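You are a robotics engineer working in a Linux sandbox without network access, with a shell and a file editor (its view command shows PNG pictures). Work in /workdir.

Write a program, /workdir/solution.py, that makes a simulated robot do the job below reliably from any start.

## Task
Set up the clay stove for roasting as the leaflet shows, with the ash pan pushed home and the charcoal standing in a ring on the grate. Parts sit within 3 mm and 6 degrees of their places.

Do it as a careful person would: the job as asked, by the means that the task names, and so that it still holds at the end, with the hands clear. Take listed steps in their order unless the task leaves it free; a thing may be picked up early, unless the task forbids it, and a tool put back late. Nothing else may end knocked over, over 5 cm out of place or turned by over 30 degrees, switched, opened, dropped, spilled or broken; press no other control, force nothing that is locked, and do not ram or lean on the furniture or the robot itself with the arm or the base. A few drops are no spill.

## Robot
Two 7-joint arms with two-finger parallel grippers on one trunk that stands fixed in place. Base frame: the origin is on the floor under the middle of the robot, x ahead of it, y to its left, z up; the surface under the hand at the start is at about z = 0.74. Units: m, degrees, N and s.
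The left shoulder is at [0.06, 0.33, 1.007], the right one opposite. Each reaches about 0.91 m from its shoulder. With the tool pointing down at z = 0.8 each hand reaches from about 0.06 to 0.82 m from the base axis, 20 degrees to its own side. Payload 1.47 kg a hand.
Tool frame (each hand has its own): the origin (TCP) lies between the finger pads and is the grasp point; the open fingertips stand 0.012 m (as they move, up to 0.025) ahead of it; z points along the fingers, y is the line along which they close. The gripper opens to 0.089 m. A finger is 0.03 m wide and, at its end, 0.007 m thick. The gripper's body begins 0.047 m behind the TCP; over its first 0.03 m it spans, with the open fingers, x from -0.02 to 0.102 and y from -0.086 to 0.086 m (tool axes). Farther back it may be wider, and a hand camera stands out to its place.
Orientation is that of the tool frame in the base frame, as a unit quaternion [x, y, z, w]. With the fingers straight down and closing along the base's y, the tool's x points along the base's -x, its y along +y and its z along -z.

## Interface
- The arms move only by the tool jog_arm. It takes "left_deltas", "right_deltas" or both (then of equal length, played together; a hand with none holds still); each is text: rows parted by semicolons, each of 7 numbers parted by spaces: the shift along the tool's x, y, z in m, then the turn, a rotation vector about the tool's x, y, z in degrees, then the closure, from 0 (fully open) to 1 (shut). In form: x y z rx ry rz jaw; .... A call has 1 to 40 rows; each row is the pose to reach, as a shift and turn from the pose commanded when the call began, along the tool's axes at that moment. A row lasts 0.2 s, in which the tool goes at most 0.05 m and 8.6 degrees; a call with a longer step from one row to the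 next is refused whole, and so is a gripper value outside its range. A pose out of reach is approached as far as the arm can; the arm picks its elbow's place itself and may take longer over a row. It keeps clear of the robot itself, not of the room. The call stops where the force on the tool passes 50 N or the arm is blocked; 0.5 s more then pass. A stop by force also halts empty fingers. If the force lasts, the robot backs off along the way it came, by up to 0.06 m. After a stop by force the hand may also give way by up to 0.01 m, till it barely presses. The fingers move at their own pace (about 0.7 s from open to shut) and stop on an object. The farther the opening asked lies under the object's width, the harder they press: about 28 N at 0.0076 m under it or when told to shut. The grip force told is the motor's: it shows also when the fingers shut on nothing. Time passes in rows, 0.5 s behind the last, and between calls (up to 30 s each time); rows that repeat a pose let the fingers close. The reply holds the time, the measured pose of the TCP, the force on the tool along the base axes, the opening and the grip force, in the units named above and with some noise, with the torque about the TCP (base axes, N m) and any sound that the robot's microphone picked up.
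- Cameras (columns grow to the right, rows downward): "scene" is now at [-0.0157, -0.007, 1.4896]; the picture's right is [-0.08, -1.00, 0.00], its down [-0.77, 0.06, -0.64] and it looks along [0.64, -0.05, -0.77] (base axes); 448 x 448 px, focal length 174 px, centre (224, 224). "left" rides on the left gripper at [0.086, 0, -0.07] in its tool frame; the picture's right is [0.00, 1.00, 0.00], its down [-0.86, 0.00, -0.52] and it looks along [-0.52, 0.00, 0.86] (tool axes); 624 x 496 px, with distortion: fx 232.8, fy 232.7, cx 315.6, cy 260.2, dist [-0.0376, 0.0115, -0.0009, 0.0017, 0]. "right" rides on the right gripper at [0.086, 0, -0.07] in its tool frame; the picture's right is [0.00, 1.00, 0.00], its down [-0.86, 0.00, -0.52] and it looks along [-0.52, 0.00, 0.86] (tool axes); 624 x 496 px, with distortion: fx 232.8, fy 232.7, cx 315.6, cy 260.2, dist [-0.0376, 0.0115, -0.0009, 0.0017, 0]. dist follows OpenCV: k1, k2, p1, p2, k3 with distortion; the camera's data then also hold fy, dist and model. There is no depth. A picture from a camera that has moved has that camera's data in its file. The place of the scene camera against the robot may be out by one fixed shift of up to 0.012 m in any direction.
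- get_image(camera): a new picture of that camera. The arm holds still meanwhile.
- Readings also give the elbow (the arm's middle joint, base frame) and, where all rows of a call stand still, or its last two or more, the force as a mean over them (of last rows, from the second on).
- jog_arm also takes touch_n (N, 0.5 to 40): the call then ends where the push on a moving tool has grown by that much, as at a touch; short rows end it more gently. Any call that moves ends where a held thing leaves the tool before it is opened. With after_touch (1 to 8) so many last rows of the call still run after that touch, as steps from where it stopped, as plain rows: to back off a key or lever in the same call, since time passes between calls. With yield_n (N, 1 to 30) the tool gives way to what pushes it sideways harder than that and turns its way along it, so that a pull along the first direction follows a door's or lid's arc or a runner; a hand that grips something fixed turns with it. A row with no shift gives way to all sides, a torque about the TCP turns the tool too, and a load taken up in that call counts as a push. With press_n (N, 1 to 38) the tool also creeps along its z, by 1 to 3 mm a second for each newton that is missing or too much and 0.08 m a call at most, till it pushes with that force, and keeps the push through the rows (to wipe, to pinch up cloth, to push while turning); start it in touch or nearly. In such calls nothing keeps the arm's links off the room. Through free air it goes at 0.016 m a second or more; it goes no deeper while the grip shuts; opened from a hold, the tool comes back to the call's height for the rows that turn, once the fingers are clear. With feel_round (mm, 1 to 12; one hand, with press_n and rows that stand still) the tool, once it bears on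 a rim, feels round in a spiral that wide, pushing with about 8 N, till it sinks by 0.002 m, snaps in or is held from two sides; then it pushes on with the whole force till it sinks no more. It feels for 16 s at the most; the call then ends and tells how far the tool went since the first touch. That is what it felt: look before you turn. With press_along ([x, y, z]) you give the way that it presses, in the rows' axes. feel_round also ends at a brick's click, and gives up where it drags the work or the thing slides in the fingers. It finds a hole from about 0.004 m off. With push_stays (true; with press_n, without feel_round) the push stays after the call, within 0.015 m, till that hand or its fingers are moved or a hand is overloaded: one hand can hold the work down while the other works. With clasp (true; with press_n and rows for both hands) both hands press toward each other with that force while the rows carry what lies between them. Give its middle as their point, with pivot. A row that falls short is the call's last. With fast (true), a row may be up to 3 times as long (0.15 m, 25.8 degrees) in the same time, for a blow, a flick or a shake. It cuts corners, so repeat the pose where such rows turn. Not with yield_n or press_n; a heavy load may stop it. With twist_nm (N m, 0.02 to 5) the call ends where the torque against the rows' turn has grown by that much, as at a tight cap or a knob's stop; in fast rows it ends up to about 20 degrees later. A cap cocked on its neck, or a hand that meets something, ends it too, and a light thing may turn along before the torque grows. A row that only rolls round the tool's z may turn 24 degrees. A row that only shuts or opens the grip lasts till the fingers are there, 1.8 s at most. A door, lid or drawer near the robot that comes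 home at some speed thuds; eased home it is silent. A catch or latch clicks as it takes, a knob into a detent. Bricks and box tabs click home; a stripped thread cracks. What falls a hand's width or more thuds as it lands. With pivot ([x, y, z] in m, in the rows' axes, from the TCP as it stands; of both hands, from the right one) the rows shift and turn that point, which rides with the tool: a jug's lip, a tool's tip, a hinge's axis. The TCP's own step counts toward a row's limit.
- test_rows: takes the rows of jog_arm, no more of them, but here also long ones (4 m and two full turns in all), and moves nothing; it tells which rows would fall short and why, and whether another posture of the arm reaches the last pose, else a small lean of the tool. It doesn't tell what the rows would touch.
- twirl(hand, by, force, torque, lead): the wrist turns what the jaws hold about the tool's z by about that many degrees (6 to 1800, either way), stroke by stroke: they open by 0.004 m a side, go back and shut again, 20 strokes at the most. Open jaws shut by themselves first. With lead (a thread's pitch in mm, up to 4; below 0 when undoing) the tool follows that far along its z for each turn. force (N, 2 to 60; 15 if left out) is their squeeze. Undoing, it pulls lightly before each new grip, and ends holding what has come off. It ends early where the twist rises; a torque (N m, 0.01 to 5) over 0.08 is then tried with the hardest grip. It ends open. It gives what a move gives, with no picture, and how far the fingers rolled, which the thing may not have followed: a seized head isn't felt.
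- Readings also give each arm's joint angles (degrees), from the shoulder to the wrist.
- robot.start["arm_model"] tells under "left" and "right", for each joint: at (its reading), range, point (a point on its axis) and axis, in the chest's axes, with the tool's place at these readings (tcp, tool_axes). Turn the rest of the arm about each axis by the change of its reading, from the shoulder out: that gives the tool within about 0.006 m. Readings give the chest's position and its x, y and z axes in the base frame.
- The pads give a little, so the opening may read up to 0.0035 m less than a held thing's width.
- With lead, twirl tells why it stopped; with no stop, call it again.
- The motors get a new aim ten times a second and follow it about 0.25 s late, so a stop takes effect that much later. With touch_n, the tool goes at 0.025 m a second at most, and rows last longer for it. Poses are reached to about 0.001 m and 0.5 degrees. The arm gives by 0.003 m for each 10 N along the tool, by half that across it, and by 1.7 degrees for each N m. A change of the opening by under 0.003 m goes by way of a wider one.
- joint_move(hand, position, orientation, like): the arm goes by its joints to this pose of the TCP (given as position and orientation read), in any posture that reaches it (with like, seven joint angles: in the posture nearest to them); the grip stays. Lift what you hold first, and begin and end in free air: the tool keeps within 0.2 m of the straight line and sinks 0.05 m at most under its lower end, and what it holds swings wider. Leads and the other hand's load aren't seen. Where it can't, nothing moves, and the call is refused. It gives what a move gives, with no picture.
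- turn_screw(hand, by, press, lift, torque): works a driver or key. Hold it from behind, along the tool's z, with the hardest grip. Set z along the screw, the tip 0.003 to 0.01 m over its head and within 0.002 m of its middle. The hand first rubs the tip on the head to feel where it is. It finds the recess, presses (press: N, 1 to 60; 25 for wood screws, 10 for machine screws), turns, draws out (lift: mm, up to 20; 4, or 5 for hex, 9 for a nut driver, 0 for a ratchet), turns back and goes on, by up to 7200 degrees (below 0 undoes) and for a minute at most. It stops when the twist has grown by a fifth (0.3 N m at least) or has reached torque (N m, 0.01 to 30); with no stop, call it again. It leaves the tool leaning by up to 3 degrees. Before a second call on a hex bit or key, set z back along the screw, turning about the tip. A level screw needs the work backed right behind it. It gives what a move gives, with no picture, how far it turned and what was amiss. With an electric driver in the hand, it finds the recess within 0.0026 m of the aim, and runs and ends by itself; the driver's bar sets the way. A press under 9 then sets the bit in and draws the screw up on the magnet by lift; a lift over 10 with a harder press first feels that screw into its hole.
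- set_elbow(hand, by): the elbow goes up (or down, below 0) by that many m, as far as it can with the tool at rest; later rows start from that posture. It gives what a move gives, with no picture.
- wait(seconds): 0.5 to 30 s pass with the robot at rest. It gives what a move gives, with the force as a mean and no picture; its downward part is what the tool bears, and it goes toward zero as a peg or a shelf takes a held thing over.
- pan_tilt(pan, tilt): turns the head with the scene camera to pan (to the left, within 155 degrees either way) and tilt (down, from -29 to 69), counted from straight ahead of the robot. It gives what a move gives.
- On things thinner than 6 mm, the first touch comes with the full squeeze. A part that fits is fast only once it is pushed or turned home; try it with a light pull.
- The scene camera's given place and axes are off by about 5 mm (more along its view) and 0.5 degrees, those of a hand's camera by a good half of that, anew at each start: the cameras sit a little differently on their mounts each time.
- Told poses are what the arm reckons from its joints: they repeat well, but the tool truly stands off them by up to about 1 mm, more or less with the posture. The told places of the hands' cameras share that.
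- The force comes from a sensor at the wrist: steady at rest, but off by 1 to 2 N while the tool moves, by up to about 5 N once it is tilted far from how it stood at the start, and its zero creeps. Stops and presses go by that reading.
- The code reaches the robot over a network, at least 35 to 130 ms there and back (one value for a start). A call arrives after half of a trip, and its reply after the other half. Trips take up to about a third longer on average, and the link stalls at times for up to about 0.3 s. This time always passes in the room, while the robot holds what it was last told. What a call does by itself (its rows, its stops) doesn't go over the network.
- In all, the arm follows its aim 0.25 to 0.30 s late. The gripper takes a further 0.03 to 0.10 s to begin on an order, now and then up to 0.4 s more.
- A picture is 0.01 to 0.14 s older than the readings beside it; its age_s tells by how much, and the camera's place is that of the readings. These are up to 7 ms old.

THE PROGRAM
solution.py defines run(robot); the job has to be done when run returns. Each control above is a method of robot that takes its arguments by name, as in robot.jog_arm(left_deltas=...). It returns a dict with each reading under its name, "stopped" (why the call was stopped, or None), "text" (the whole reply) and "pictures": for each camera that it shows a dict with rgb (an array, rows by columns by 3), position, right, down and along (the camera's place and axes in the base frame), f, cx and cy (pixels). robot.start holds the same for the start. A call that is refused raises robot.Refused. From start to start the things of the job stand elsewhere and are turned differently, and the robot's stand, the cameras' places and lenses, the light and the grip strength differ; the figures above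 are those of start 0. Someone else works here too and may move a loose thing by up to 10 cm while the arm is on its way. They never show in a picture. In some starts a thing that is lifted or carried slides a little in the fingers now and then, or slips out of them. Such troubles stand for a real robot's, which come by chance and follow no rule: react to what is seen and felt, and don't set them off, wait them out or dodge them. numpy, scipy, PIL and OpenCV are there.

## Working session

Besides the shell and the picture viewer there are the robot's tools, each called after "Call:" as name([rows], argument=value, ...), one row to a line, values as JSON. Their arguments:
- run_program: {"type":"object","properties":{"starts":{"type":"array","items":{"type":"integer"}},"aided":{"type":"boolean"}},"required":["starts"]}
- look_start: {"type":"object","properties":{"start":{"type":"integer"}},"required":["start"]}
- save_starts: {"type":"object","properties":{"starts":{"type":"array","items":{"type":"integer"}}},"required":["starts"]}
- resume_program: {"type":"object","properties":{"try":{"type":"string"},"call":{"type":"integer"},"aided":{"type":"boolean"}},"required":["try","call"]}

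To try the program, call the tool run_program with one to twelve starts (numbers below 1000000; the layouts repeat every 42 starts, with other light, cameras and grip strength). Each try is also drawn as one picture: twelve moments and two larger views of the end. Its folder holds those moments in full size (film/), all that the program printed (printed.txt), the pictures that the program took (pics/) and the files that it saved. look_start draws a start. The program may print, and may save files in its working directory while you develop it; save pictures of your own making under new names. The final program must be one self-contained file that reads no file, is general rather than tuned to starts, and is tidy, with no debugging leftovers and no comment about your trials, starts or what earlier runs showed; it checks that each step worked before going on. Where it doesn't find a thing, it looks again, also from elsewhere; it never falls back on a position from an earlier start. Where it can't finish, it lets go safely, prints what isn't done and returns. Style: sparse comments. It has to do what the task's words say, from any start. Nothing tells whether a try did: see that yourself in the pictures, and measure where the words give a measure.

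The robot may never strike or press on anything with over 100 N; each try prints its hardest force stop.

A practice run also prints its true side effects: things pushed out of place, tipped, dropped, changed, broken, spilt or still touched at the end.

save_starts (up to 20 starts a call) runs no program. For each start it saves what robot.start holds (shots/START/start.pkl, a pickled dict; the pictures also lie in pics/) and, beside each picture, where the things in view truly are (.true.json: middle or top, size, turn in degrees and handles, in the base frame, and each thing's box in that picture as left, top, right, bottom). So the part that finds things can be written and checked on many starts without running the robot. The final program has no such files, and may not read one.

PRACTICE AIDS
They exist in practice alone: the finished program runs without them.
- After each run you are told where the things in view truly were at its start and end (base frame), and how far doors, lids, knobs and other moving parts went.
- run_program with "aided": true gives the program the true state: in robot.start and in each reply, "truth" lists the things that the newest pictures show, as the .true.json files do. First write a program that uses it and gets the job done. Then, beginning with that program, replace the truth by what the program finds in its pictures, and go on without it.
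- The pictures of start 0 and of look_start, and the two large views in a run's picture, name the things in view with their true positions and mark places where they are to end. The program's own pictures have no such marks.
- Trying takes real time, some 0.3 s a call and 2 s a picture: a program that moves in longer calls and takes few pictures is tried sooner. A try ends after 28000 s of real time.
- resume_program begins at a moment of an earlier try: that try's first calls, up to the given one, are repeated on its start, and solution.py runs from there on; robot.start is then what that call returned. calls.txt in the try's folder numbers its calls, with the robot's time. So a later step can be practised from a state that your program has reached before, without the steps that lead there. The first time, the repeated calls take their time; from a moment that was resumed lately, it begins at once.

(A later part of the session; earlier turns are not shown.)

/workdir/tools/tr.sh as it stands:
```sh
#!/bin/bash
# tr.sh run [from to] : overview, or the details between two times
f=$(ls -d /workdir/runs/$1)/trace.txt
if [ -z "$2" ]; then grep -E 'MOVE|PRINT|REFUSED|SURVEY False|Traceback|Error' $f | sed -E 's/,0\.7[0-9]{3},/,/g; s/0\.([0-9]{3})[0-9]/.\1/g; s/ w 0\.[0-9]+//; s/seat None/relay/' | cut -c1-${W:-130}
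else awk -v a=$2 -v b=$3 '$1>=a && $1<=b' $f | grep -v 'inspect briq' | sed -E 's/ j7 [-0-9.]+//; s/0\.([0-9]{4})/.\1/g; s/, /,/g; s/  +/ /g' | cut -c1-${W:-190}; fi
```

Call:
run_program(starts=[24,2,27,32,36,14], aided=true)

```text
start 24: the program ran to its end; ended at 963 s after 480 calls; force stops 0; side effects: none; picture: runs/026_start24/film.png
truly, at the start (base frame, m): clay stove middle [0.409, -0.039, 0.821], turned -22.0 degrees; ash pan middle [0.884, 0.065, 0.753], turned 77.0 degrees; clay grate middle [0.764, 0.255, 0.762], turned 82.0 degrees; charcoal briquette middle [0.58, 0.217, 0.772], turned 133.0 degrees; charcoal briquette middle [0.698, -0.06, 0.767], turned 95.0 degrees; charcoal briquette middle [0.472, 0.285, 0.767], turned 60.0 degrees; charcoal briquette middle [0.644, 0.122, 0.767], turned -96.0 degrees; charcoal briquette middle [0.678, 0.481, 0.767], turned 43.0 degrees; charcoal briquette middle [0.744, 0.364, 0.772], turned -46.0 degrees; pot rest middle [0.631, -0.085, 0.752], turned 141.0 degrees; pot rest middle [0.804, -0.164, 0.752], turned -46.0 degrees; pot rest middle [0.543, -0.214, 0.752], turned 54.0 degrees; round grill middle [0.69, -0.388, 0.759], turned -93.0 degrees
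truly, at the end (base frame, m): clay stove middle [0.407, -0.032, 0.821], turned -5.0 degrees; ash pan middle [0.403, -0.081, 0.767], turned -5.0 degrees; clay grate middle [0.408, -0.032, 0.832], turned -5.0 degrees; charcoal briquette middle [0.425, -0.07, 0.854], turned 177.0 degrees; charcoal briquette middle [0.367, -0.029, 0.854], turned -125.0 degrees; charcoal briquette middle [0.448, -0.036, 0.854], turned 57.0 degrees; charcoal briquette middle [0.432, 0.002, 0.854], turned -125.0 degrees; charcoal briquette middle [0.385, -0.066, 0.854], turned 114.0 degrees; charcoal briquette middle [0.39, 0.005, 0.854], turned 57.0 degrees; pot rest middle [0.415, 0.056, 0.902], turned 154.0 degrees; pot rest middle [0.48, -0.082, 0.902], turned -51.0 degrees; pot rest middle [0.328, -0.069, 0.902], turned 109.0 degrees; round grill middle [0.408, -0.031, 0.928], turned -4.0 degrees
The stove is set up.

start 2: the program ran to its end; ended at 1268 s after 625 calls; force stops 0; side effects: none; picture: runs/026_start2/film.png
truly, at the start (base frame, m): clay stove middle [0.655, -0.006, 0.821], turned -17.0 degrees; ash pan middle [0.848, -0.01, 0.753], turned 16.0 degrees; clay grate middle [0.719, 0.335, 0.762], turned -87.0 degrees; charcoal briquette middle [0.531, 0.168, 0.772], turned 79.0 degrees; charcoal briquette middle [0.614, 0.214, 0.772], turned -51.0 degrees; charcoal briquette middle [0.498, 0.472, 0.767], turned -82.0 degrees; charcoal briquette middle [0.413, 0.223, 0.767], turned 168.0 degrees; charcoal briquette middle [0.533, 0.235, 0.772], turned 48.0 degrees; charcoal briquette middle [0.471, 0.289, 0.767], turned -177.0 degrees; pot rest middle [0.491, -0.147, 0.752], turned -109.0 degrees; pot rest middle [0.522, -0.337, 0.757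], turned 111.0 degrees; pot rest middle [0.659, -0.228, 0.752], turned -123.0 degrees; round grill middle [0.713, -0.371, 0.759], turned -88.0 degrees; grill tray middle [0.668, -0.372, 0.747], turned -88.0 degrees
truly, at the end (base frame, m): clay stove middle [0.555, 0.001, 0.821], turned -2.0 degrees; ash pan middle [0.554, -0.048, 0.767], turned -2.0 degrees; clay grate middle [0.555, 0.001, 0.832], turned -122.0 degrees; charcoal briquette middle [0.597, 0.0, 0.854], turned 57.0 degrees; charcoal briquette middle [0.577, 0.036, 0.854], turned 118.0 degrees; charcoal briquette middle [0.534, -0.033, 0.854], turned -63.0 degrees; charcoal briquette middle [0.575, -0.036, 0.854], turned -122.0 degrees; charcoal briquette middle [0.513, 0.003, 0.854], turned 118.0 degrees; charcoal briquette middle [0.536, 0.037, 0.854], turned -63.0 degrees; pot rest middle [0.478, -0.039, 0.902], turned 59.0 degrees; pot rest middle [0.63, -0.045, 0.902], turned 75.0 degrees; pot rest middle [0.559, 0.089, 0.902], turned 15.0 degrees; round grill middle [0.556, 0.001, 0.928], turned -2.0 degrees
Looking again, as the ash pan did not go in.
Looking again, as the fingers missed the ash pan.
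The stove is set up.

start 27: the program ran to its end; ended at 1041 s after 499 calls; force stops 0; side effects: none; picture: runs/026_start27/film.png
truly, at the start (base frame, m): clay stove middle [0.615, 0.038, 0.821], turned -92.0 degrees; ash pan middle [0.696, 0.222, 0.758], turned -90.0 degrees; clay grate middle [0.715, 0.35, 0.762], turned -90.0 degrees; charcoal briquette middle [0.366, 0.357, 0.767], turned 175.0 degrees; charcoal briquette middle [0.51, 0.245, 0.772], turned -45.0 degrees; charcoal briquette middle [0.808, -0.011, 0.767], turned 38.0 degrees; charcoal briquette middle [0.654, 0.538, 0.767], turned -127.0 degrees; charcoal briquette middle [0.403, 0.206, 0.767], turned 63.0 degrees; charcoal briquette middle [0.44, 0.538, 0.767], turned 157.0 degrees; pot rest middle [0.336, -0.234, 0.752], turned -63.0 degrees; pot rest middle [0.629, -0.157, 0.752], turned 167.0 degrees; pot rest middle [0.434, -0.046, 0.752], turned 96.0 degrees; round grill middle [0.555, -0.361, 0.759], turned 96.0 degrees; charcoal tray middle [0.627, 0.305, 0.747], turned -90.0 degrees
truly, at the end (base frame, m): clay stove middle [0.572, 0.047, 0.821], turned -50.0 degrees; ash pan middle [0.535, 0.015, 0.767], turned -50.0 degrees; clay grate middle [0.573, 0.047, 0.832], turned -50.0 degrees; charcoal briquette middle [0.558, 0.008, 0.854], turned -109.0 degrees; charcoal briquette middle [0.614, 0.053, 0.854], turned 10.0 degrees; charcoal briquette middle [0.587, 0.085, 0.854], turned 76.0 degrees; charcoal briquette middle [0.532, 0.04, 0.854], turned -110.0 degrees; charcoal briquette middle [0.546, 0.079, 0.854], turned 69.0 degrees; charcoal briquette middle [0.599, 0.017, 0.854], turned 10.0 degrees; pot rest middle [0.49, 0.077, 0.902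], turned 163.0 degrees; pot rest middle [0.587, -0.039, 0.902], turned 59.0 degrees; pot rest middle [0.64, 0.103, 0.902], turned -175.0 degrees; round grill middle [0.573, 0.048, 0.928], turned -50.0 degrees
Looking again, as the briquette did not come down on its place.
The stove is set up.

start 32: the program ran to its end; ended at 1070 s after 506 calls; force stops 0; side effects: none; picture: runs/026_start32/film.png
truly, at the start (base frame, m): clay stove middle [0.634, -0.057, 0.821], turned -90.0 degrees; ash pan middle [0.691, 0.242, 0.758], turned -90.0 degrees; clay grate middle [0.71, 0.37, 0.762], turned -90.0 degrees; charcoal briquette middle [0.66, 0.178, 0.767], turned -91.0 degrees; charcoal briquette middle [0.541, 0.162, 0.767], turned 139.0 degrees; charcoal briquette middle [0.43, -0.097, 0.767], turned -79.0 degrees; charcoal briquette middle [0.545, 0.252, 0.772], turned -147.0 degrees; charcoal briquette middle [0.476, 0.238, 0.772], turned -9.0 degrees; charcoal briquette middle [0.845, 0.019, 0.767], turned -148.0 degrees; pot rest middle [0.367, 0.089, 0.752], turned -99.0 degrees; pot rest middle [0.52, -0.223, 0.757], turned 42.0 degrees; pot rest middle [0.462, -0.227, 0.757], turned 158.0 degrees; round grill middle [0.661, -0.311, 0.759], turned -89.0 degrees
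truly, at the end (base frame, m): clay stove middle [0.579, -0.002, 0.821], turned -11.0 degrees; ash pan middle [0.569, -0.051, 0.767], turned -11.0 degrees; clay grate middle [0.579, -0.003, 0.832], turned -11.0 degrees; charcoal briquette middle [0.538, 0.006, 0.854], turned -11.0 degrees; charcoal briquette middle [0.566, 0.036, 0.854], turned -13.0 degrees; charcoal briquette middle [0.592, -0.041, 0.854], turned 168.0 degrees; charcoal briquette middle [0.606, 0.029, 0.854], turned -10.0 degrees; charcoal briquette middle [0.552, -0.034, 0.854], turned -9.0 degrees; charcoal briquette middle [0.619, -0.01, 0.854], turned -73.0 degrees; pot rest middle [0.596, 0.085, 0.902], turned -69.0 degrees; pot rest middle [0.645, -0.059, 0.902], turned -154.0 degrees; pot rest middle [0.496, -0.03, 0.902], turned 174.0 degrees; round grill middle [0.58, -0.001, 0.928], turned -11.0 degrees
Looking again, as the briquette is not where it was.
The stove is set up.

start 36: the program ran to its end; ended at 1174 s after 565 calls; force stops 0; side effects: none; picture: runs/026_start36/film.png
truly, at the start (base frame, m): clay stove middle [0.649, -0.136, 0.821], turned -13.0 degrees; ash pan middle [0.691, 0.142, 0.758], turned -90.0 degrees; clay grate middle [0.71, 0.27, 0.762], turned -90.0 degrees; charcoal briquette middle [0.718, 0.43, 0.767], turned -110.0 degrees; charcoal briquette middle [0.397, 0.109, 0.767], turned -10.0 degrees; charcoal briquette middle [0.484, 0.202, 0.772], turned -104.0 degrees; charcoal briquette middle [0.579, 0.232, 0.772], turned -142.0 degrees; charcoal briquette middle [0.525, 0.052, 0.767], turned 155.0 degrees; charcoal briquette middle [0.286, 0.133, 0.767], turned 24.0 degrees; pot rest middle [0.344, -0.325, 0.752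], turned 28.0 degrees; pot rest middle [0.443, -0.57, 0.752], turned 57.0 degrees; pot rest middle [0.41, -0.331, 0.752], turned 150.0 degrees; round grill middle [0.649, -0.401, 0.759], turned 69.0 degrees; charcoal tray middle [0.622, 0.225, 0.747], turned -90.0 degrees
truly, at the end (base frame, m): clay stove middle [0.649, -0.136, 0.821], turned -13.0 degrees; ash pan middle [0.639, -0.184, 0.767], turned -13.0 degrees; charcoal briquette middle [0.677, -0.105, 0.854], turned -133.0 degrees; charcoal briquette middle [0.638, -0.096, 0.854], turned -12.0 degrees; charcoal briquette middle [0.663, -0.175, 0.854], turned -72.0 degrees; charcoal briquette middle [0.691, -0.145, 0.854], turned 168.0 degrees; charcoal briquette middle [0.622, -0.166, 0.854], turned -133.0 degrees; charcoal briquette middle [0.61, -0.127, 0.854], turned 108.0 degrees; pot rest middle [0.566, -0.162, 0.902], turned -132.0 degrees; pot rest middle [0.713, -0.195, 0.902], turned -64.0 degrees; round grill middle [0.65, -0.136, 0.928], turned 169.0 degrees
Looking again, as the briquette is not where it was.
Looking again, as a thing slipped out of the right hand.
Looking again, as a thing slipped out of the right hand.
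The stove is set up.

start 14: the program ran to its end; ended at 1331 s after 634 calls; force stops 0; side effects: none; picture: runs/026_start14/film.png
truly, at the start (base frame, m): clay stove middle [0.569, -0.02, 0.821], turned -54.0 degrees; ash pan middle [0.691, 0.192, 0.758], turned -90.0 degrees; clay grate middle [0.707, 0.339, 0.762], turned -150.0 degrees; charcoal briquette middle [0.319, 0.222, 0.767], turned -38.0 degrees; charcoal briquette middle [0.573, 0.353, 0.772], turned -41.0 degrees; charcoal briquette middle [0.608, 0.462, 0.767], turned 6.0 degrees; charcoal briquette middle [0.496, 0.182, 0.772], turned 68.0 degrees; charcoal briquette middle [0.518, 0.252, 0.772], turned -106.0 degrees; pot rest middle [0.681, -0.508, 0.757], turned -136.0 degrees; pot rest middle [0.403, -0.356, 0.752], turned 109.0 degrees; pot rest middle [0.537, -0.235, 0.757], turned -139.0 degrees; round grill middle [0.644, -0.355, 0.759], turned 88.0 degrees; grill tray middle [0.622, -0.375, 0.747], turned 0.0 degrees
truly, at the end (base frame, m): clay stove middle [0.542, -0.014, 0.821], turned -23.0 degrees; ash pan middle [0.522, -0.059, 0.767], turned -23.0 degrees; charcoal briquette middle [0.509, -0.038, 0.854], turned -83.0 degrees; charcoal briquette middle [0.538, 0.028, 0.854], turned 44.0 degrees; charcoal briquette middle [0.58, -0.03, 0.854], turned -24.0 degrees; charcoal briquette middle [0.505, 0.003, 0.854], turned 37.0 degrees; charcoal briquette middle [0.547, -0.055, 0.854], turned -85.0 degrees; charcoal briquette middle [0.577, 0.01, 0.854], turned 38.0 degrees; pot rest middle [0.455, -0.025, 0.902], turned 44.0 degrees; pot rest middle [0.595, -0.084, 0.902], turned -80.0 degrees; pot rest middle [0.405, -0.258, 0.752], turned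 -20.0 degrees; round grill middle [0.644, -0.355, 0.759], turned 88.0 degrees
Looking again, as the fingers met something over the briquette.
Looking again, as the fingers met something over the briquette.
Looking again, as there is no way on with the pot rest.
Not in place: 1 pot rest, 1 grill
```

```bash
cd /workdir; python tools/final.py 026; W=150 bash tools/tr.sh 026_start14; grep -h INJECT runs/026_start14/trace.txt
```

```text
026_start14 10 pan [-0.8 -0.2  0. ] grate 1.0 briq 2.6 rest 0.4 grill -1.0 yaw 7 tilt 0
026_start2 12 pan [ 0.7 -0.   0. ] grate 0.0 briq 1.5 rest 1.1 grill 1.0 yaw 1 tilt 0
026_start24 12 pan [ 0.3 -0.2  0. ] grate 1.0 briq 1.9 rest 1.3 grill 1.4 yaw 2 tilt 0
026_start27 12 pan [0.7 0.1 0. ] grate 1.0 briq 2.2 rest 1.0 grill 1.4 yaw 6 tilt 0
026_start32 12 pan [-0.5 -1.   0. ] grate 1.0 briq 1.5 rest 1.1 grill 1.4 yaw 2 tilt 0
026_start36 12 pan [ 1.1 -0.   0. ] grate 1.0 briq 2.3 rest 1.0 grill 1.0 yaw 2 tilt 0
 173.5 SURVEY False stov(0.567,-0.020,-54) tray(0.620,-0.370,0) tray(0.621,0.277,91) leaf(0.861,-0.331,-89) ash (0.690,0.193,-90) grat(0.706,0.340,30)
 207.3 SURVEY False stov(0.568,-0.020,-55) tray(0.621,0.276,91) tray(0.621,-0.371,0) ash (0.690,0.193,-90) grat(0.706,0.340,30) gril(0.643,-0.354,89) 
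 239.5 SURVEY False stov(0.569,-0.020,-54) tray(0.621,0.276,91) tray(0.622,-0.372,0) leaf(0.863,-0.332,-88) ash (0.690,0.192,-89) grat(0.707,0.340,30)
 239.5 MOVE stove  left (.568,-.019,-53.9) -> (.545,-.015,-23.9) relay pitch 0 cost 0.0 2.4s
 276.4 MOVE ash pan  left (.690,.192,-89.4) -> (.355,-.179,90.0) relay pitch 0 cost 3.8 2.2s
 317.3 MOVE ash pan  right (.355,-.179,90.0) -> (.523,-.058,-23.2) seat 0 pitch 28 cost 0.4 1.2s
 378.3 MOVE ash pan  right (.520,-.055,-23.3) -> (.522,-.057,-23.3) seat 0 pitch 28 cost 0.3 0.1s
 408.0 MOVE grate  left (.707,.340,30.1) -> (.542,-.011,.815,-23.4) seat 1 pitch 0 cost 0.2 0.1s
 452.2 MOVE grate  left (.541,-.013,.815,-30.0) -> (.541,-.013,.815,-23.1) seat 1 pitch 0 cost 0.5 0.2s
 472.5 MOVE briquette  left (.495,.182,6.3) -> (.504,.002,.828,-23.1) seat 5 pitch 0 cost 0.7 0.2s
 505.2 MOVE briquette  right (.748,-.011,46.9) -> (.575,.011,.828,96.7) seat 3 pitch 15 cost 2.1 0.1s
 538.4 MOVE briquette  left (.517,.252,14.0) -> (.546,-.055,.828,36.9) seat 7 pitch 0 cost 0.7 0.1s
 576.5 MOVE briquette  left (.545,-.051,.828,-83.7) -> (.547,-.054,.828,-83.2) seat 7 pitch 0 cost 0.7 0.1s
 595.4 MOVE briquette  right (.318,.221,26.8) -> (.509,-.037,.828,-23.1) seat 6 pitch 0 cost 2.8 0.1s
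 632.4 MOVE briquette  left (.510,-.033,.828,-142.4) -> (.508,-.036,.828,-143.4) seat 6 pitch 0 cost 1.6 0.1s
 655.9 MOVE briquette  left (.572,.353,19.3) -> (.537,.027,.828,96.8) seat 4 pitch 0 cost 1.6 0.1s
 689.6 MOVE briquette  left (.537,.028,.828,101.9) -> (.537,.027,.828,96.8) seat 4 pitch 0 cost 1.6 0.1s
 698.7 PRINT Looking again, as the fingers met something over the briquette.
 727.6 SURVEY False stov(0.541,-0.012,-23) tray(0.620,-0.371,-0) tray(0.621,0.277,91) leaf(0.861,-0.330,-88) briq(0.537,0.029,102) gril(0.643,-0.353,8
 771.2 SURVEY False stov(0.542,-0.012,-23) tray(0.621,-0.371,-0) tray(0.620,0.276,91) leaf(0.865,-0.330,-88) briq(0.537,0.029,103) gril(0.642,-0.354,8
 810.8 SURVEY False stov(0.542,-0.012,-23) tray(0.622,-0.372,0) tray(0.621,0.276,91) leaf(0.862,-0.332,-88) gril(0.642,-0.354,89) pot (0.680,-0.504,-4
 810.8 MOVE briquette  left (.608,.464,7.7) -> (.579,-.027,.828,-23.2) seat 2 pitch 0 cost 1.6 0.0s
 859.3 MOVE briquette  left (.537,.027,.828,102.7) -> (.537,.027,.828,96.8) seat 4 pitch 0 cost 1.6 0.1s
 870.5 PRINT Looking again, as the fingers met something over the briquette.
 900.6 SURVEY False stov(0.542,-0.012,-23) tray(0.620,-0.371,-0) tray(0.621,0.277,91) leaf(0.861,-0.330,-89) briq(0.583,-0.029,-23) gril(0.643,-0.354,
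 938.2 SURVEY False stov(0.542,-0.012,-23) tray(0.621,-0.371,-0) tray(0.620,0.276,91) leaf(0.864,-0.331,-88) briq(0.583,-0.030,-23) gril(0.643,-0.354,
 977.2 SURVEY False stov(0.542,-0.012,-23) tray(0.620,-0.373,-0) tray(0.621,0.276,91) leaf(0.863,-0.331,-88) briq(0.583,-0.029,-22) gril(0.643,-0.354,
 977.2 MOVE briquette  left (.582,-.029,.828,-22.0) -> (.579,-.028,.828,-23.2) seat 2 pitch 0 cost 1.6 0.0s
1007.1 MOVE pot rest  right (.680,-.504,-2.6) -> (.455,-.023,.890,176.8) seat 9 pitch 15 cost 0.4 0.2s
1047.0 MOVE pot rest LYING right (.403,-.344,-89.5) -> (.405,-.348,90.0) relay pitch 45 cost 2.9 0.3s
1087.1 MOVE pot rest  right (.405,-.348,90.0) -> (.594,-.084,.890,-103.1) seat 10 pitch 0 cost 0.1 0.2s
1101.2 MOVE pot rest LYING right (.404,-.347,90.0) -> (.405,-.360,90.0) relay pitch 45 cost 4.6 0.8s
1140.6 MOVE pot rest LYING right (.405,-.360,90.0) -> (.405,-.348,90.0) relay pitch 45 cost 2.9 0.2s
1179.8 MOVE pot rest  right (.405,-.348,90.0) -> (.594,-.084,.890,-103.1) seat 10 pitch 0 cost 0.1 0.2s
1211.7 NO MOVE
1211.7 PRINT Looking again, as there is no way on with the pot rest.
1241.2 SURVEY False stov(0.542,-0.012,-23) tray(0.620,-0.373,-0) tray(0.622,0.277,91) leaf(0.861,-0.330,-88) gril(0.642,-0.354,86)
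1322.7 SURVEY False stov(0.542,-0.012,-23) tray(0.622,-0.372,0) tray(0.621,0.276,91) leaf(0.863,-0.332,-88) gril(0.643,-0.354,89)
1322.7 NO MOVE
1331.4 PRINT Not in place: 1 pot rest, 1 grill
  26.9 INJECT tip (0.4300,-0.2696,0.7523,90.0)
  79.2 INJECT tip (0.4050,-0.2576,0.7640,90.0)
 118.2 INJECT tip (0.4050,-0.3696,0.7523,90.0)
 439.9 INJECT 1 [ 0.     -0.      0.      0.      0.     -0.1222]
 565.5 INJECT 7 [-0.0013  0.0027  0.      0.      0.     -0.    ]
 622.0 INJECT 6 [0.0019 0.0023 0.     0.     0.     0.0349]
 679.0 INJECT 4 [0.     0.     0.     0.     0.     0.1222]
 848.6 INJECT 2 [ 0.0034 -0.0008  0.      0.      0.      0.    ]
```

```bash
cd /workdir; W=150 bash tools/tr.sh 026_start2 | head -24;  W=150 bash tools/tr.sh 026_start27 | tail -24
```

```text
 179.0 MOVE stove  left (.655,-.004,-16.8) -> (.605,-.090,-16.8) relay pitch 0 cost 0.0 2.2s
 211.4 MOVE ash pan  left (.848,-.008,15.5) -> (.405,.003,0.0) relay pitch 30 cost 7.8 1.4s
 248.8 MOVE ash pan  right (.405,.003,0.0) -> (.602,-.132,-11.9) seat 0 pitch 28 cost 0.2 1.1s
 345.4 PRINT Looking again, as the ash pan did not go in.
 376.4 MOVE stove  left (.612,-.084,-11.6) -> (.560,.000,-1.6) relay pitch 0 cost 0.0 2.6s
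 408.1 MOVE ash pan  right (.406,.002,0.5) -> (.552,-.047,-2.3) seat 0 pitch 28 cost 0.2 1.3s
 430.2 PRINT Looking again, as the fingers missed the ash pan.
 460.5 MOVE ash pan  right (.406,.086,0.3) -> (.380,-.171,30.0) relay pitch 0 cost 2.1 1.4s
 511.2 MOVE ash pan  right (.380,-.171,30.0) -> (.553,-.047,-2.3) seat 0 pitch 28 cost 0.9 1.6s
 566.0 MOVE grate  left (.718,.334,33.6) -> (.555,.001,.815,-2.1) seat 1 pitch 0 cost 0.2 0.1s
 608.7 MOVE grate  left (.559,.003,.815,4.9) -> (.557,.003,.815,-2.0) seat 1 pitch 0 cost 0.5 0.2s
 626.6 MOVE briquette  left (.614,.214,7.7) -> (.578,.037,.828,177.9) seat 3 pitch 0 cost 0.7 0.1s
 657.9 MOVE briquette  left (.533,.235,41.4) -> (.514,.002,.828,117.7) seat 5 pitch 0 cost 0.7 0.1s
 691.5 MOVE briquette  left (.413,.224,47.3) -> (.574,-.034,.828,117.8) seat 7 pitch 0 cost 0.7 0.1s
 723.2 MOVE briquette  left (.573,-.030,.828,-62.2) -> (.574,-.033,.828,-62.2) seat 7 pitch 0 cost 0.7 0.0s
 741.0 MOVE briquette  left (.472,.289,1.5) -> (.537,.039,.828,117.8) seat 4 pitch 0 cost 1.6 0.1s
 772.4 MOVE briquette  left (.536,.038,.828,111.6) -> (.535,.038,.828,117.8) seat 4 pitch 0 cost 1.6 0.1s
 789.5 MOVE briquette  left (.499,.471,37.2) -> (.532,-.032,.828,57.7) seat 6 pitch 0 cost 1.6 0.1s
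 821.1 MOVE briquette  left (.531,-.032,.828,-123.7) -> (.533,-.032,.828,-122.3) seat 6 pitch 0 cost 1.6 0.1s
 838.9 MOVE briquette  left (.532,.168,21.5) -> (.580,.228,0.0) relay pitch 15 cost 2.1 0.1s
 869.6 MOVE briquette  left (.580,.228,0.0) -> (.596,.001,.828,-2.2) seat 2 pitch 0 cost 1.6 0.1s
 899.9 MOVE briquette  left (.594,.000,.828,-2.1) -> (.597,.001,.828,-2.2) seat 2 pitch 0 cost 1.6 0.1s
 917.2 MOVE pot rest  right (.660,-.227,0.1) -> (.560,.090,.890,137.8) seat 8 pitch 30 cost 2.3 0.2s
 953.9 MOVE pot rest LYING right (.480,-.136,89.2) -> (.430,-.171,180.0) relay pitch 45 cost 3.0 0.2s
 283.5 MOVE ash pan  left (.694,.220,-89.9) -> (.580,.314,-150.0) relay pitch 0 cost 4.1 1.7s
 319.6 MOVE ash pan  left (.580,.314,-150.0) -> (.534,.014,-50.3) seat 0 pitch 28 cost 1.7 1.6s
 373.2 MOVE grate  left (.713,.348,30.0) -> (.572,.046,.815,69.7) seat 1 pitch 0 cost 0.2 0.1s
 405.6 MOVE grate  left (.572,.046,.815,-43.6) -> (.572,.046,.815,-50.3) seat 1 pitch 0 cost 0.5 0.1s
 423.9 MOVE briquette  left (.508,.243,15.4) -> (.613,.053,.828,69.7) seat 3 pitch 0 cost 0.7 0.2s
 455.0 MOVE briquette  left (.402,.205,60.5) -> (.545,.077,.828,69.7) seat 5 pitch 0 cost 0.7 0.1s
 487.7 MOVE briquette  left (.366,.354,42.7) -> (.558,.008,.828,129.8) seat 7 pitch 15 cost 1.2 0.2s
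 517.8 MOVE briquette  left (.559,.004,.828,-110.9) -> (.558,.007,.828,-110.2) seat 7 pitch 0 cost 0.7 0.1s
 537.2 MOVE briquette  left (.654,.537,-4.7) -> (.531,.039,.828,9.7) seat 6 pitch 0 cost 1.6 0.2s
 568.8 MOVE briquette  left (.534,.041,.828,-168.8) -> (.532,.039,.828,-170.2) seat 6 pitch 0 cost 1.6 0.1s
 586.4 MOVE briquette  left (.439,.536,35.1) -> (.598,.015,.828,-50.2) seat 2 pitch 0 cost 1.6 0.1s
 629.1 PRINT Looking again, as the briquette did not come down on its place.
 656.5 MOVE briquette  left (.440,.536,40.5) -> (.599,.014,.828,-110.3) seat 2 pitch 0 cost 1.6 0.1s
 697.2 MOVE briquette  right (.808,-.010,39.1) -> (.705,-.135,30.0) relay pitch 30 cost 5.4 0.2s
 734.4 MOVE briquette  right (.705,-.135,30.0) -> (.586,.085,.828,69.7) seat 4 pitch 0 cost 2.5 0.1s
 765.2 MOVE pot rest  left (.355,.039,-1.3) -> (.639,.104,.890,90.0) seat 8 pitch 0 cost 0.3 0.4s
 800.9 MOVE pot rest LYING right (.488,-.127,-125.4) -> (.480,-.135,60.0) relay pitch 45 cost 3.0 0.5s
 842.2 MOVE pot rest  right (.480,-.135,60.0) -> (.587,-.039,.890,-110.2) seat 10 pitch 0 cost 0.1 0.4s
 873.7 MOVE pot rest LYING right (.378,-.186,-151.0) -> (.405,-.122,90.0) relay pitch 45 cost 4.8 1.8s
 911.1 MOVE pot rest LYING left (.405,-.122,90.0) -> (.405,-.110,-90.0) relay pitch 45 cost 3.1 0.5s
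 953.6 MOVE pot rest  right (.405,-.110,-90.0) -> (.491,.077,.890,-30.0) seat 9 pitch 0 cost 0.3 0.3s
 987.3 MOVE grill  right (.556,-.360,95.7) -> (.573,.047,.914,-49.8) seat 11 pitch 0 cost 0.2 0.0s
1019.7 MOVE grill  left (.574,.046,.914,-43.0) -> (.573,.047,.914,-49.8) seat 11 pitch 0 cost 0.0 0.0s
1040.6 PRINT The stove is set up.
```

```bash
cd /workdir; bash tools/tr.sh 026_start2 205 346 | cut -c1-135 | grep -v travel | head -75
```

```text
 205.5 #84 drag l [0.586,-.0041,.8953] w .0251 F [3.2,5.5,-0.6] M [-0.24,-0.2,0.59] 
 206.8 #85 grip l [0.586,-.0041,.8955] w .0396 F [0.1,-0.3,-0.5] M [0.04,0.03,0.01] 
 208.6 #86 slide l [.5814,-.0104,1.0242] w .0396 F [0.0,0.0,-0.6] M [-0.01,0.01,0.01] 
 209.8 #87 grip l [.5814,-.0099,1.0247] w .0888 F [-0.2,-0.4,-0.6] M [0.06,-0.02,0.0] 
 211.4 view 23 l drag
 211.4 MOVE ash pan left (.8486,-.0088,.7400,15.5) -> (.4050,.0037,.7400,0.0) seat None pitch 30 w 0.003 cost 7.8 1.4s
 214.3 #90 grip l [.5639,-.0659,1.0257] w .0188 F [0.2,0.4,-1.0] M [-0.09,-0.01,-0.03] 
 217.7 #92 slide l [.7945,0.081,.9756] w .0188 F [0.0,0.4,-0.6] M [-0.05,-0.04,-0.03] 
 224.3 #93 probe l [.8171,.0729,.8273] w .0188 F [-0.1,0.6,-0.2] M [-0.08,-0.02,-0.04] 
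 224.3 view 24 l take
 224.3 fit best_fit ash pan (.8489,-.0095,.7400,15.5) 0.82 d [0.1,-0.8,0.0] -0.0
 227.0 #95 probe l [.8175,.0725,0.777] w .0188 F [0.1,0.1,-0.8] M [0.0,-0.04,0.0] 
 228.1 #96 grip l [.8175,.0727,.7768] w .0023 F [0.4,0.4,-0.6] M [-0.04,-0.01,0.03] 
 230.8 #97 slide l [.7834,.0843,1.0246] w .0023 F [-0.1,0.5,-1.7] M [0.03,-0.01,-0.03] 
 242.1 #99 probe l [.3965,.0911,.8266] w .0023 F [0.2,0.1,-2.2] M [0.07,-0.04,0.0] 
 245.1 #100 probe l [.3971,.0906,.7761] w .0023 F [-0.2,0.6,-0.6] M [-0.07,-0.12,-0.04] TOUCH
 246.2 #101 grip l [.3971,.0906,.7761] w .0099 F [0.3,0.7,-1.2] M [-0.09,-0.04,-0.05] 
 248.8 #102 slide l [.3965,.0907,1.0251] w .0099 F [0.3,0.1,-1.0] M [-0.02,-0.04,0.0] 
 248.8 MOVE ash pan right (.4050,.0037,.7400,0.0) -> (.6021,-.1322,.7540,-11.9) seat 0 pitch 28 w 0.018 cost 0.2 1.1s
 255.1 view 25 r carry
 255.1 fit see_stove stove (.6127,-.0852,.7400,-11.8) 0.98 d [0.7,-0.8,0.0] 0.1
 257.1 #106 grip r [.5883,-.0425,1.0254] w .0337 F [0.0,0.0,-0.2] M [-0.02,0.01,0.0] 
 260.1 #108 slide r [.4048,-.0802,0.975] w .0337 F [0.0,-0.1,-0.7] M [0.06,0.0,-0.01] 
 266.6 #109 probe r [.4049,-.0805,.8243] w .0337 F [0.4,-0.2,-0.7] M [0.07,0.05,0.02] 
 266.6 view 26 r take
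 266.6 fit best_fit ash pan (.4058,.0014,.7400,0.4) 0.96 d [0.8,-2.3,0.0] 0.4
 269.3 #111 probe r [.4065,-.0825,0.774] w .0337 F [0.2,-0.1,-0.6] M [0.04,0.03,0.01] 
 270.4 #112 grip r [.4064,-.0825,.7738] w .0182 F [0.1,-0.3,-0.6] M [0.09,0.03,0.05] 
 273.0 #113 slide r [.4058,-.0829,1.0253] w .0182 F [0.3,0.0,-1.5] M [-0.06,0.05,0.02] 
 283.3 #115 probe r [.5549,-.3597,.8411] w .0182 F [0.2,-0.2,-1.6] M [-0.04,0.04,0.01] 
 283.3 view 27 r push_in
 283.3 fit in_hand [2.2,0.1,-3.1] [-0.0,0.1,0.0] [0.42,0.52,0.78,0.2,0.17,0.21,0.04]
 286.1 #117 probe r [.5559,-0.357,.7908] w .0182 F [-0.4,-0.8,1.3] M [0.26,-0.07,0.04] 
 288.2 #118 probe r [0.561,-.3336,.7901] w .0182 F [0.5,-1.4,-0.5] M [0.05,0.0,-0.01] TOUCH
 289.0 #119 slide r [.5589,-.3418,.7899] w .0182 F [0.3,-0.5,-0.6] M [0.07,0.02,0.01] 
 291.0 #120 probe r [.5653,-.3095,.7931] w .0182 F [0.2,-0.1,-1.7] M [-0.04,0.03,0.01] 
 291.8 #121 slide r [.5652,-.3127,0.788] w .0182 F [0.6,0.6,2.1] M [0.26,0.03,0.01] 
 292.6 #122 slide r [.5651,-.3129,.7886] w .0182 F [0.1,-0.1,-1.7] M [-0.05,0.05,0.01] 
 297.7 #123 probe r [.5854,-.2171,.7886] w .0182 F [0.1,-0.7,-1.5] M [-0.02,0.05,0.02] TOUCH
 298.5 #124 slide r [0.583,-.2242,.7895] w .0182 F [0.3,0.0,-1.9] M [-0.04,0.06,0.02] 
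 300.1 #125 probe r [.5856,-.2169,0.793] w .0182 F [0.0,-1.1,-1.4] M [0.01,0.0,-0.03] TOUCH
 300.8 #126 slide r [.5835,-.2245,.7939] w .0182 F [0.4,0.1,-1.7] M [-0.06,0.08,0.02] 
 302.1 #127 probe r [.5834,-.2238,.7965] w .0182 F [0.2,-0.3,-3.1] M [-0.15,0.04,-0.01] TOUCH
 302.9 #128 slide r [.5821,-.2314,.7968] w .0182 F [0.2,-0.6,-3.3] M [-0.2,0.06,0.03] 
 304.0 #129 probe r [.5818,-.2316,.7997] w .0182 F [0.9,-1.2,-6.3] M [0.08,0.0,0.02] TOUCH
 304.8 #130 slide r [.5803,-.2391,.8006] w .0182 F [0.7,0.7,-7.6] M [-0.09,0.05,-0.02] 
 305.7 #131 probe r [.5809,-.2392,.8005] w .0182 F [1.1,-0.5,-4.0] M [-0.06,-0.03,-0.03] TOUCH
 306.5 #132 slide r [.5787,-.2468,.8011] w .0182 F [0.2,-0.1,-1.7] M [-0.04,0.04,0.0] 
 307.9 #133 probe r [.5786,-.2475,.7884] w .0182 F [0.0,-0.4,-0.1] M [0.02,0.03,0.0] TOUCH
 308.8 #134 slide r [.5775,-.2549,.7884] w .0182 F [0.8,0.5,1.7] M [0.22,0.03,0.01] 
 310.0 #135 probe r [.5788,-.2555,.7886] w .0182 F [-1.2,-0.4,0.6] M [0.05,0.01,0.14] TOUCH
 310.8 #136 slide r [0.577,-.2635,.7887] w .0182 F [-0.7,-0.2,-0.9] M [0.05,0.03,0.11] 
 313.8 #137 probe r [.5836,-.2163,.7886] w .0182 F [0.1,-0.7,-0.2] M [-0.04,0.02,-0.02] TOUCH
 314.6 #138 slide r [.5814,-.2242,.7883] w .0182 F [0.4,0.3,-0.6] M [0.0,0.02,-0.02] 
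 316.2 #139 probe r [.5871,-.2168,.7939] w .0182 F [-2.2,-0.5,-0.8] M [-0.06,0.03,0.1] TOUCH
 317.0 #140 slide r [.5858,-.2241,.7946] w .0182 F [-1.9,1.3,-2.0] M [-0.08,0.07,0.16] 
 318.6 #141 probe r [.5837,-.2162,.7945] w .0182 F [-0.1,-0.6,-1.6] M [-0.05,0.04,0.01] TOUCH
 319.4 #142 slide r [.5816,-.2235,0.795] w .0182 F [0.2,-0.2,-1.6] M [-0.04,0.05,0.01] 
 320.6 #143 probe r [0.586,-.2235,.7892] w .0182 F [-3.0,0.2,-1.1] M [-0.05,0.04,0.17] TOUCH
 321.4 #144 slide r [.5851,-.2306,.7889] w .0182 F [-2.7,1.2,-1.6] M [-0.04,0.08,0.25] 
 323.3 #145 probe r [0.582,-.2156,.7893] w .0182 F [0.8,-1.2,-1.3] M [-0.04,0.02,-0.05] TOUCH
 324.1 #146 slide r [0.58,-0.224,.7903] w .0182 F [1.3,-0.7,-1.7] M [-0.09,0.03,-0.04] 
 325.4 #147 slide r [.5511,-.3558,.7901] w .0182 F [0.2,-0.1,-1.5] M [-0.05,0.05,0.01] 
 328.0 #148 slide r [.5521,-.3562,1.024] w .0182 F [0.5,0.2,-2.0] M [-0.07,0.07,0.02] 
 338.9 #150 probe r [.4064,-.0827,0.824] w .0182 F [0.1,0.0,-1.5] M [-0.07,0.03,0.0] 
 341.9 #151 probe r [.4075,-.0823,.7746] w .0182 F [0.2,-0.4,-0.2] M [0.03,0.0,0.0] TOUCH
 342.9 #152 grip r [.4064,-.0826,.7744] w .0257 F [0.1,0.0,-0.6] M [0.03,0.01,0.0] 
 345.4 #153 slide r [.4063,-.0831,1.0244] w .0257 F [0.0,0.2,-0.8] M [0.02,0.0,-0.01] 
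 345.4 PRINT Looking again,as the ash pan did not go in.
```

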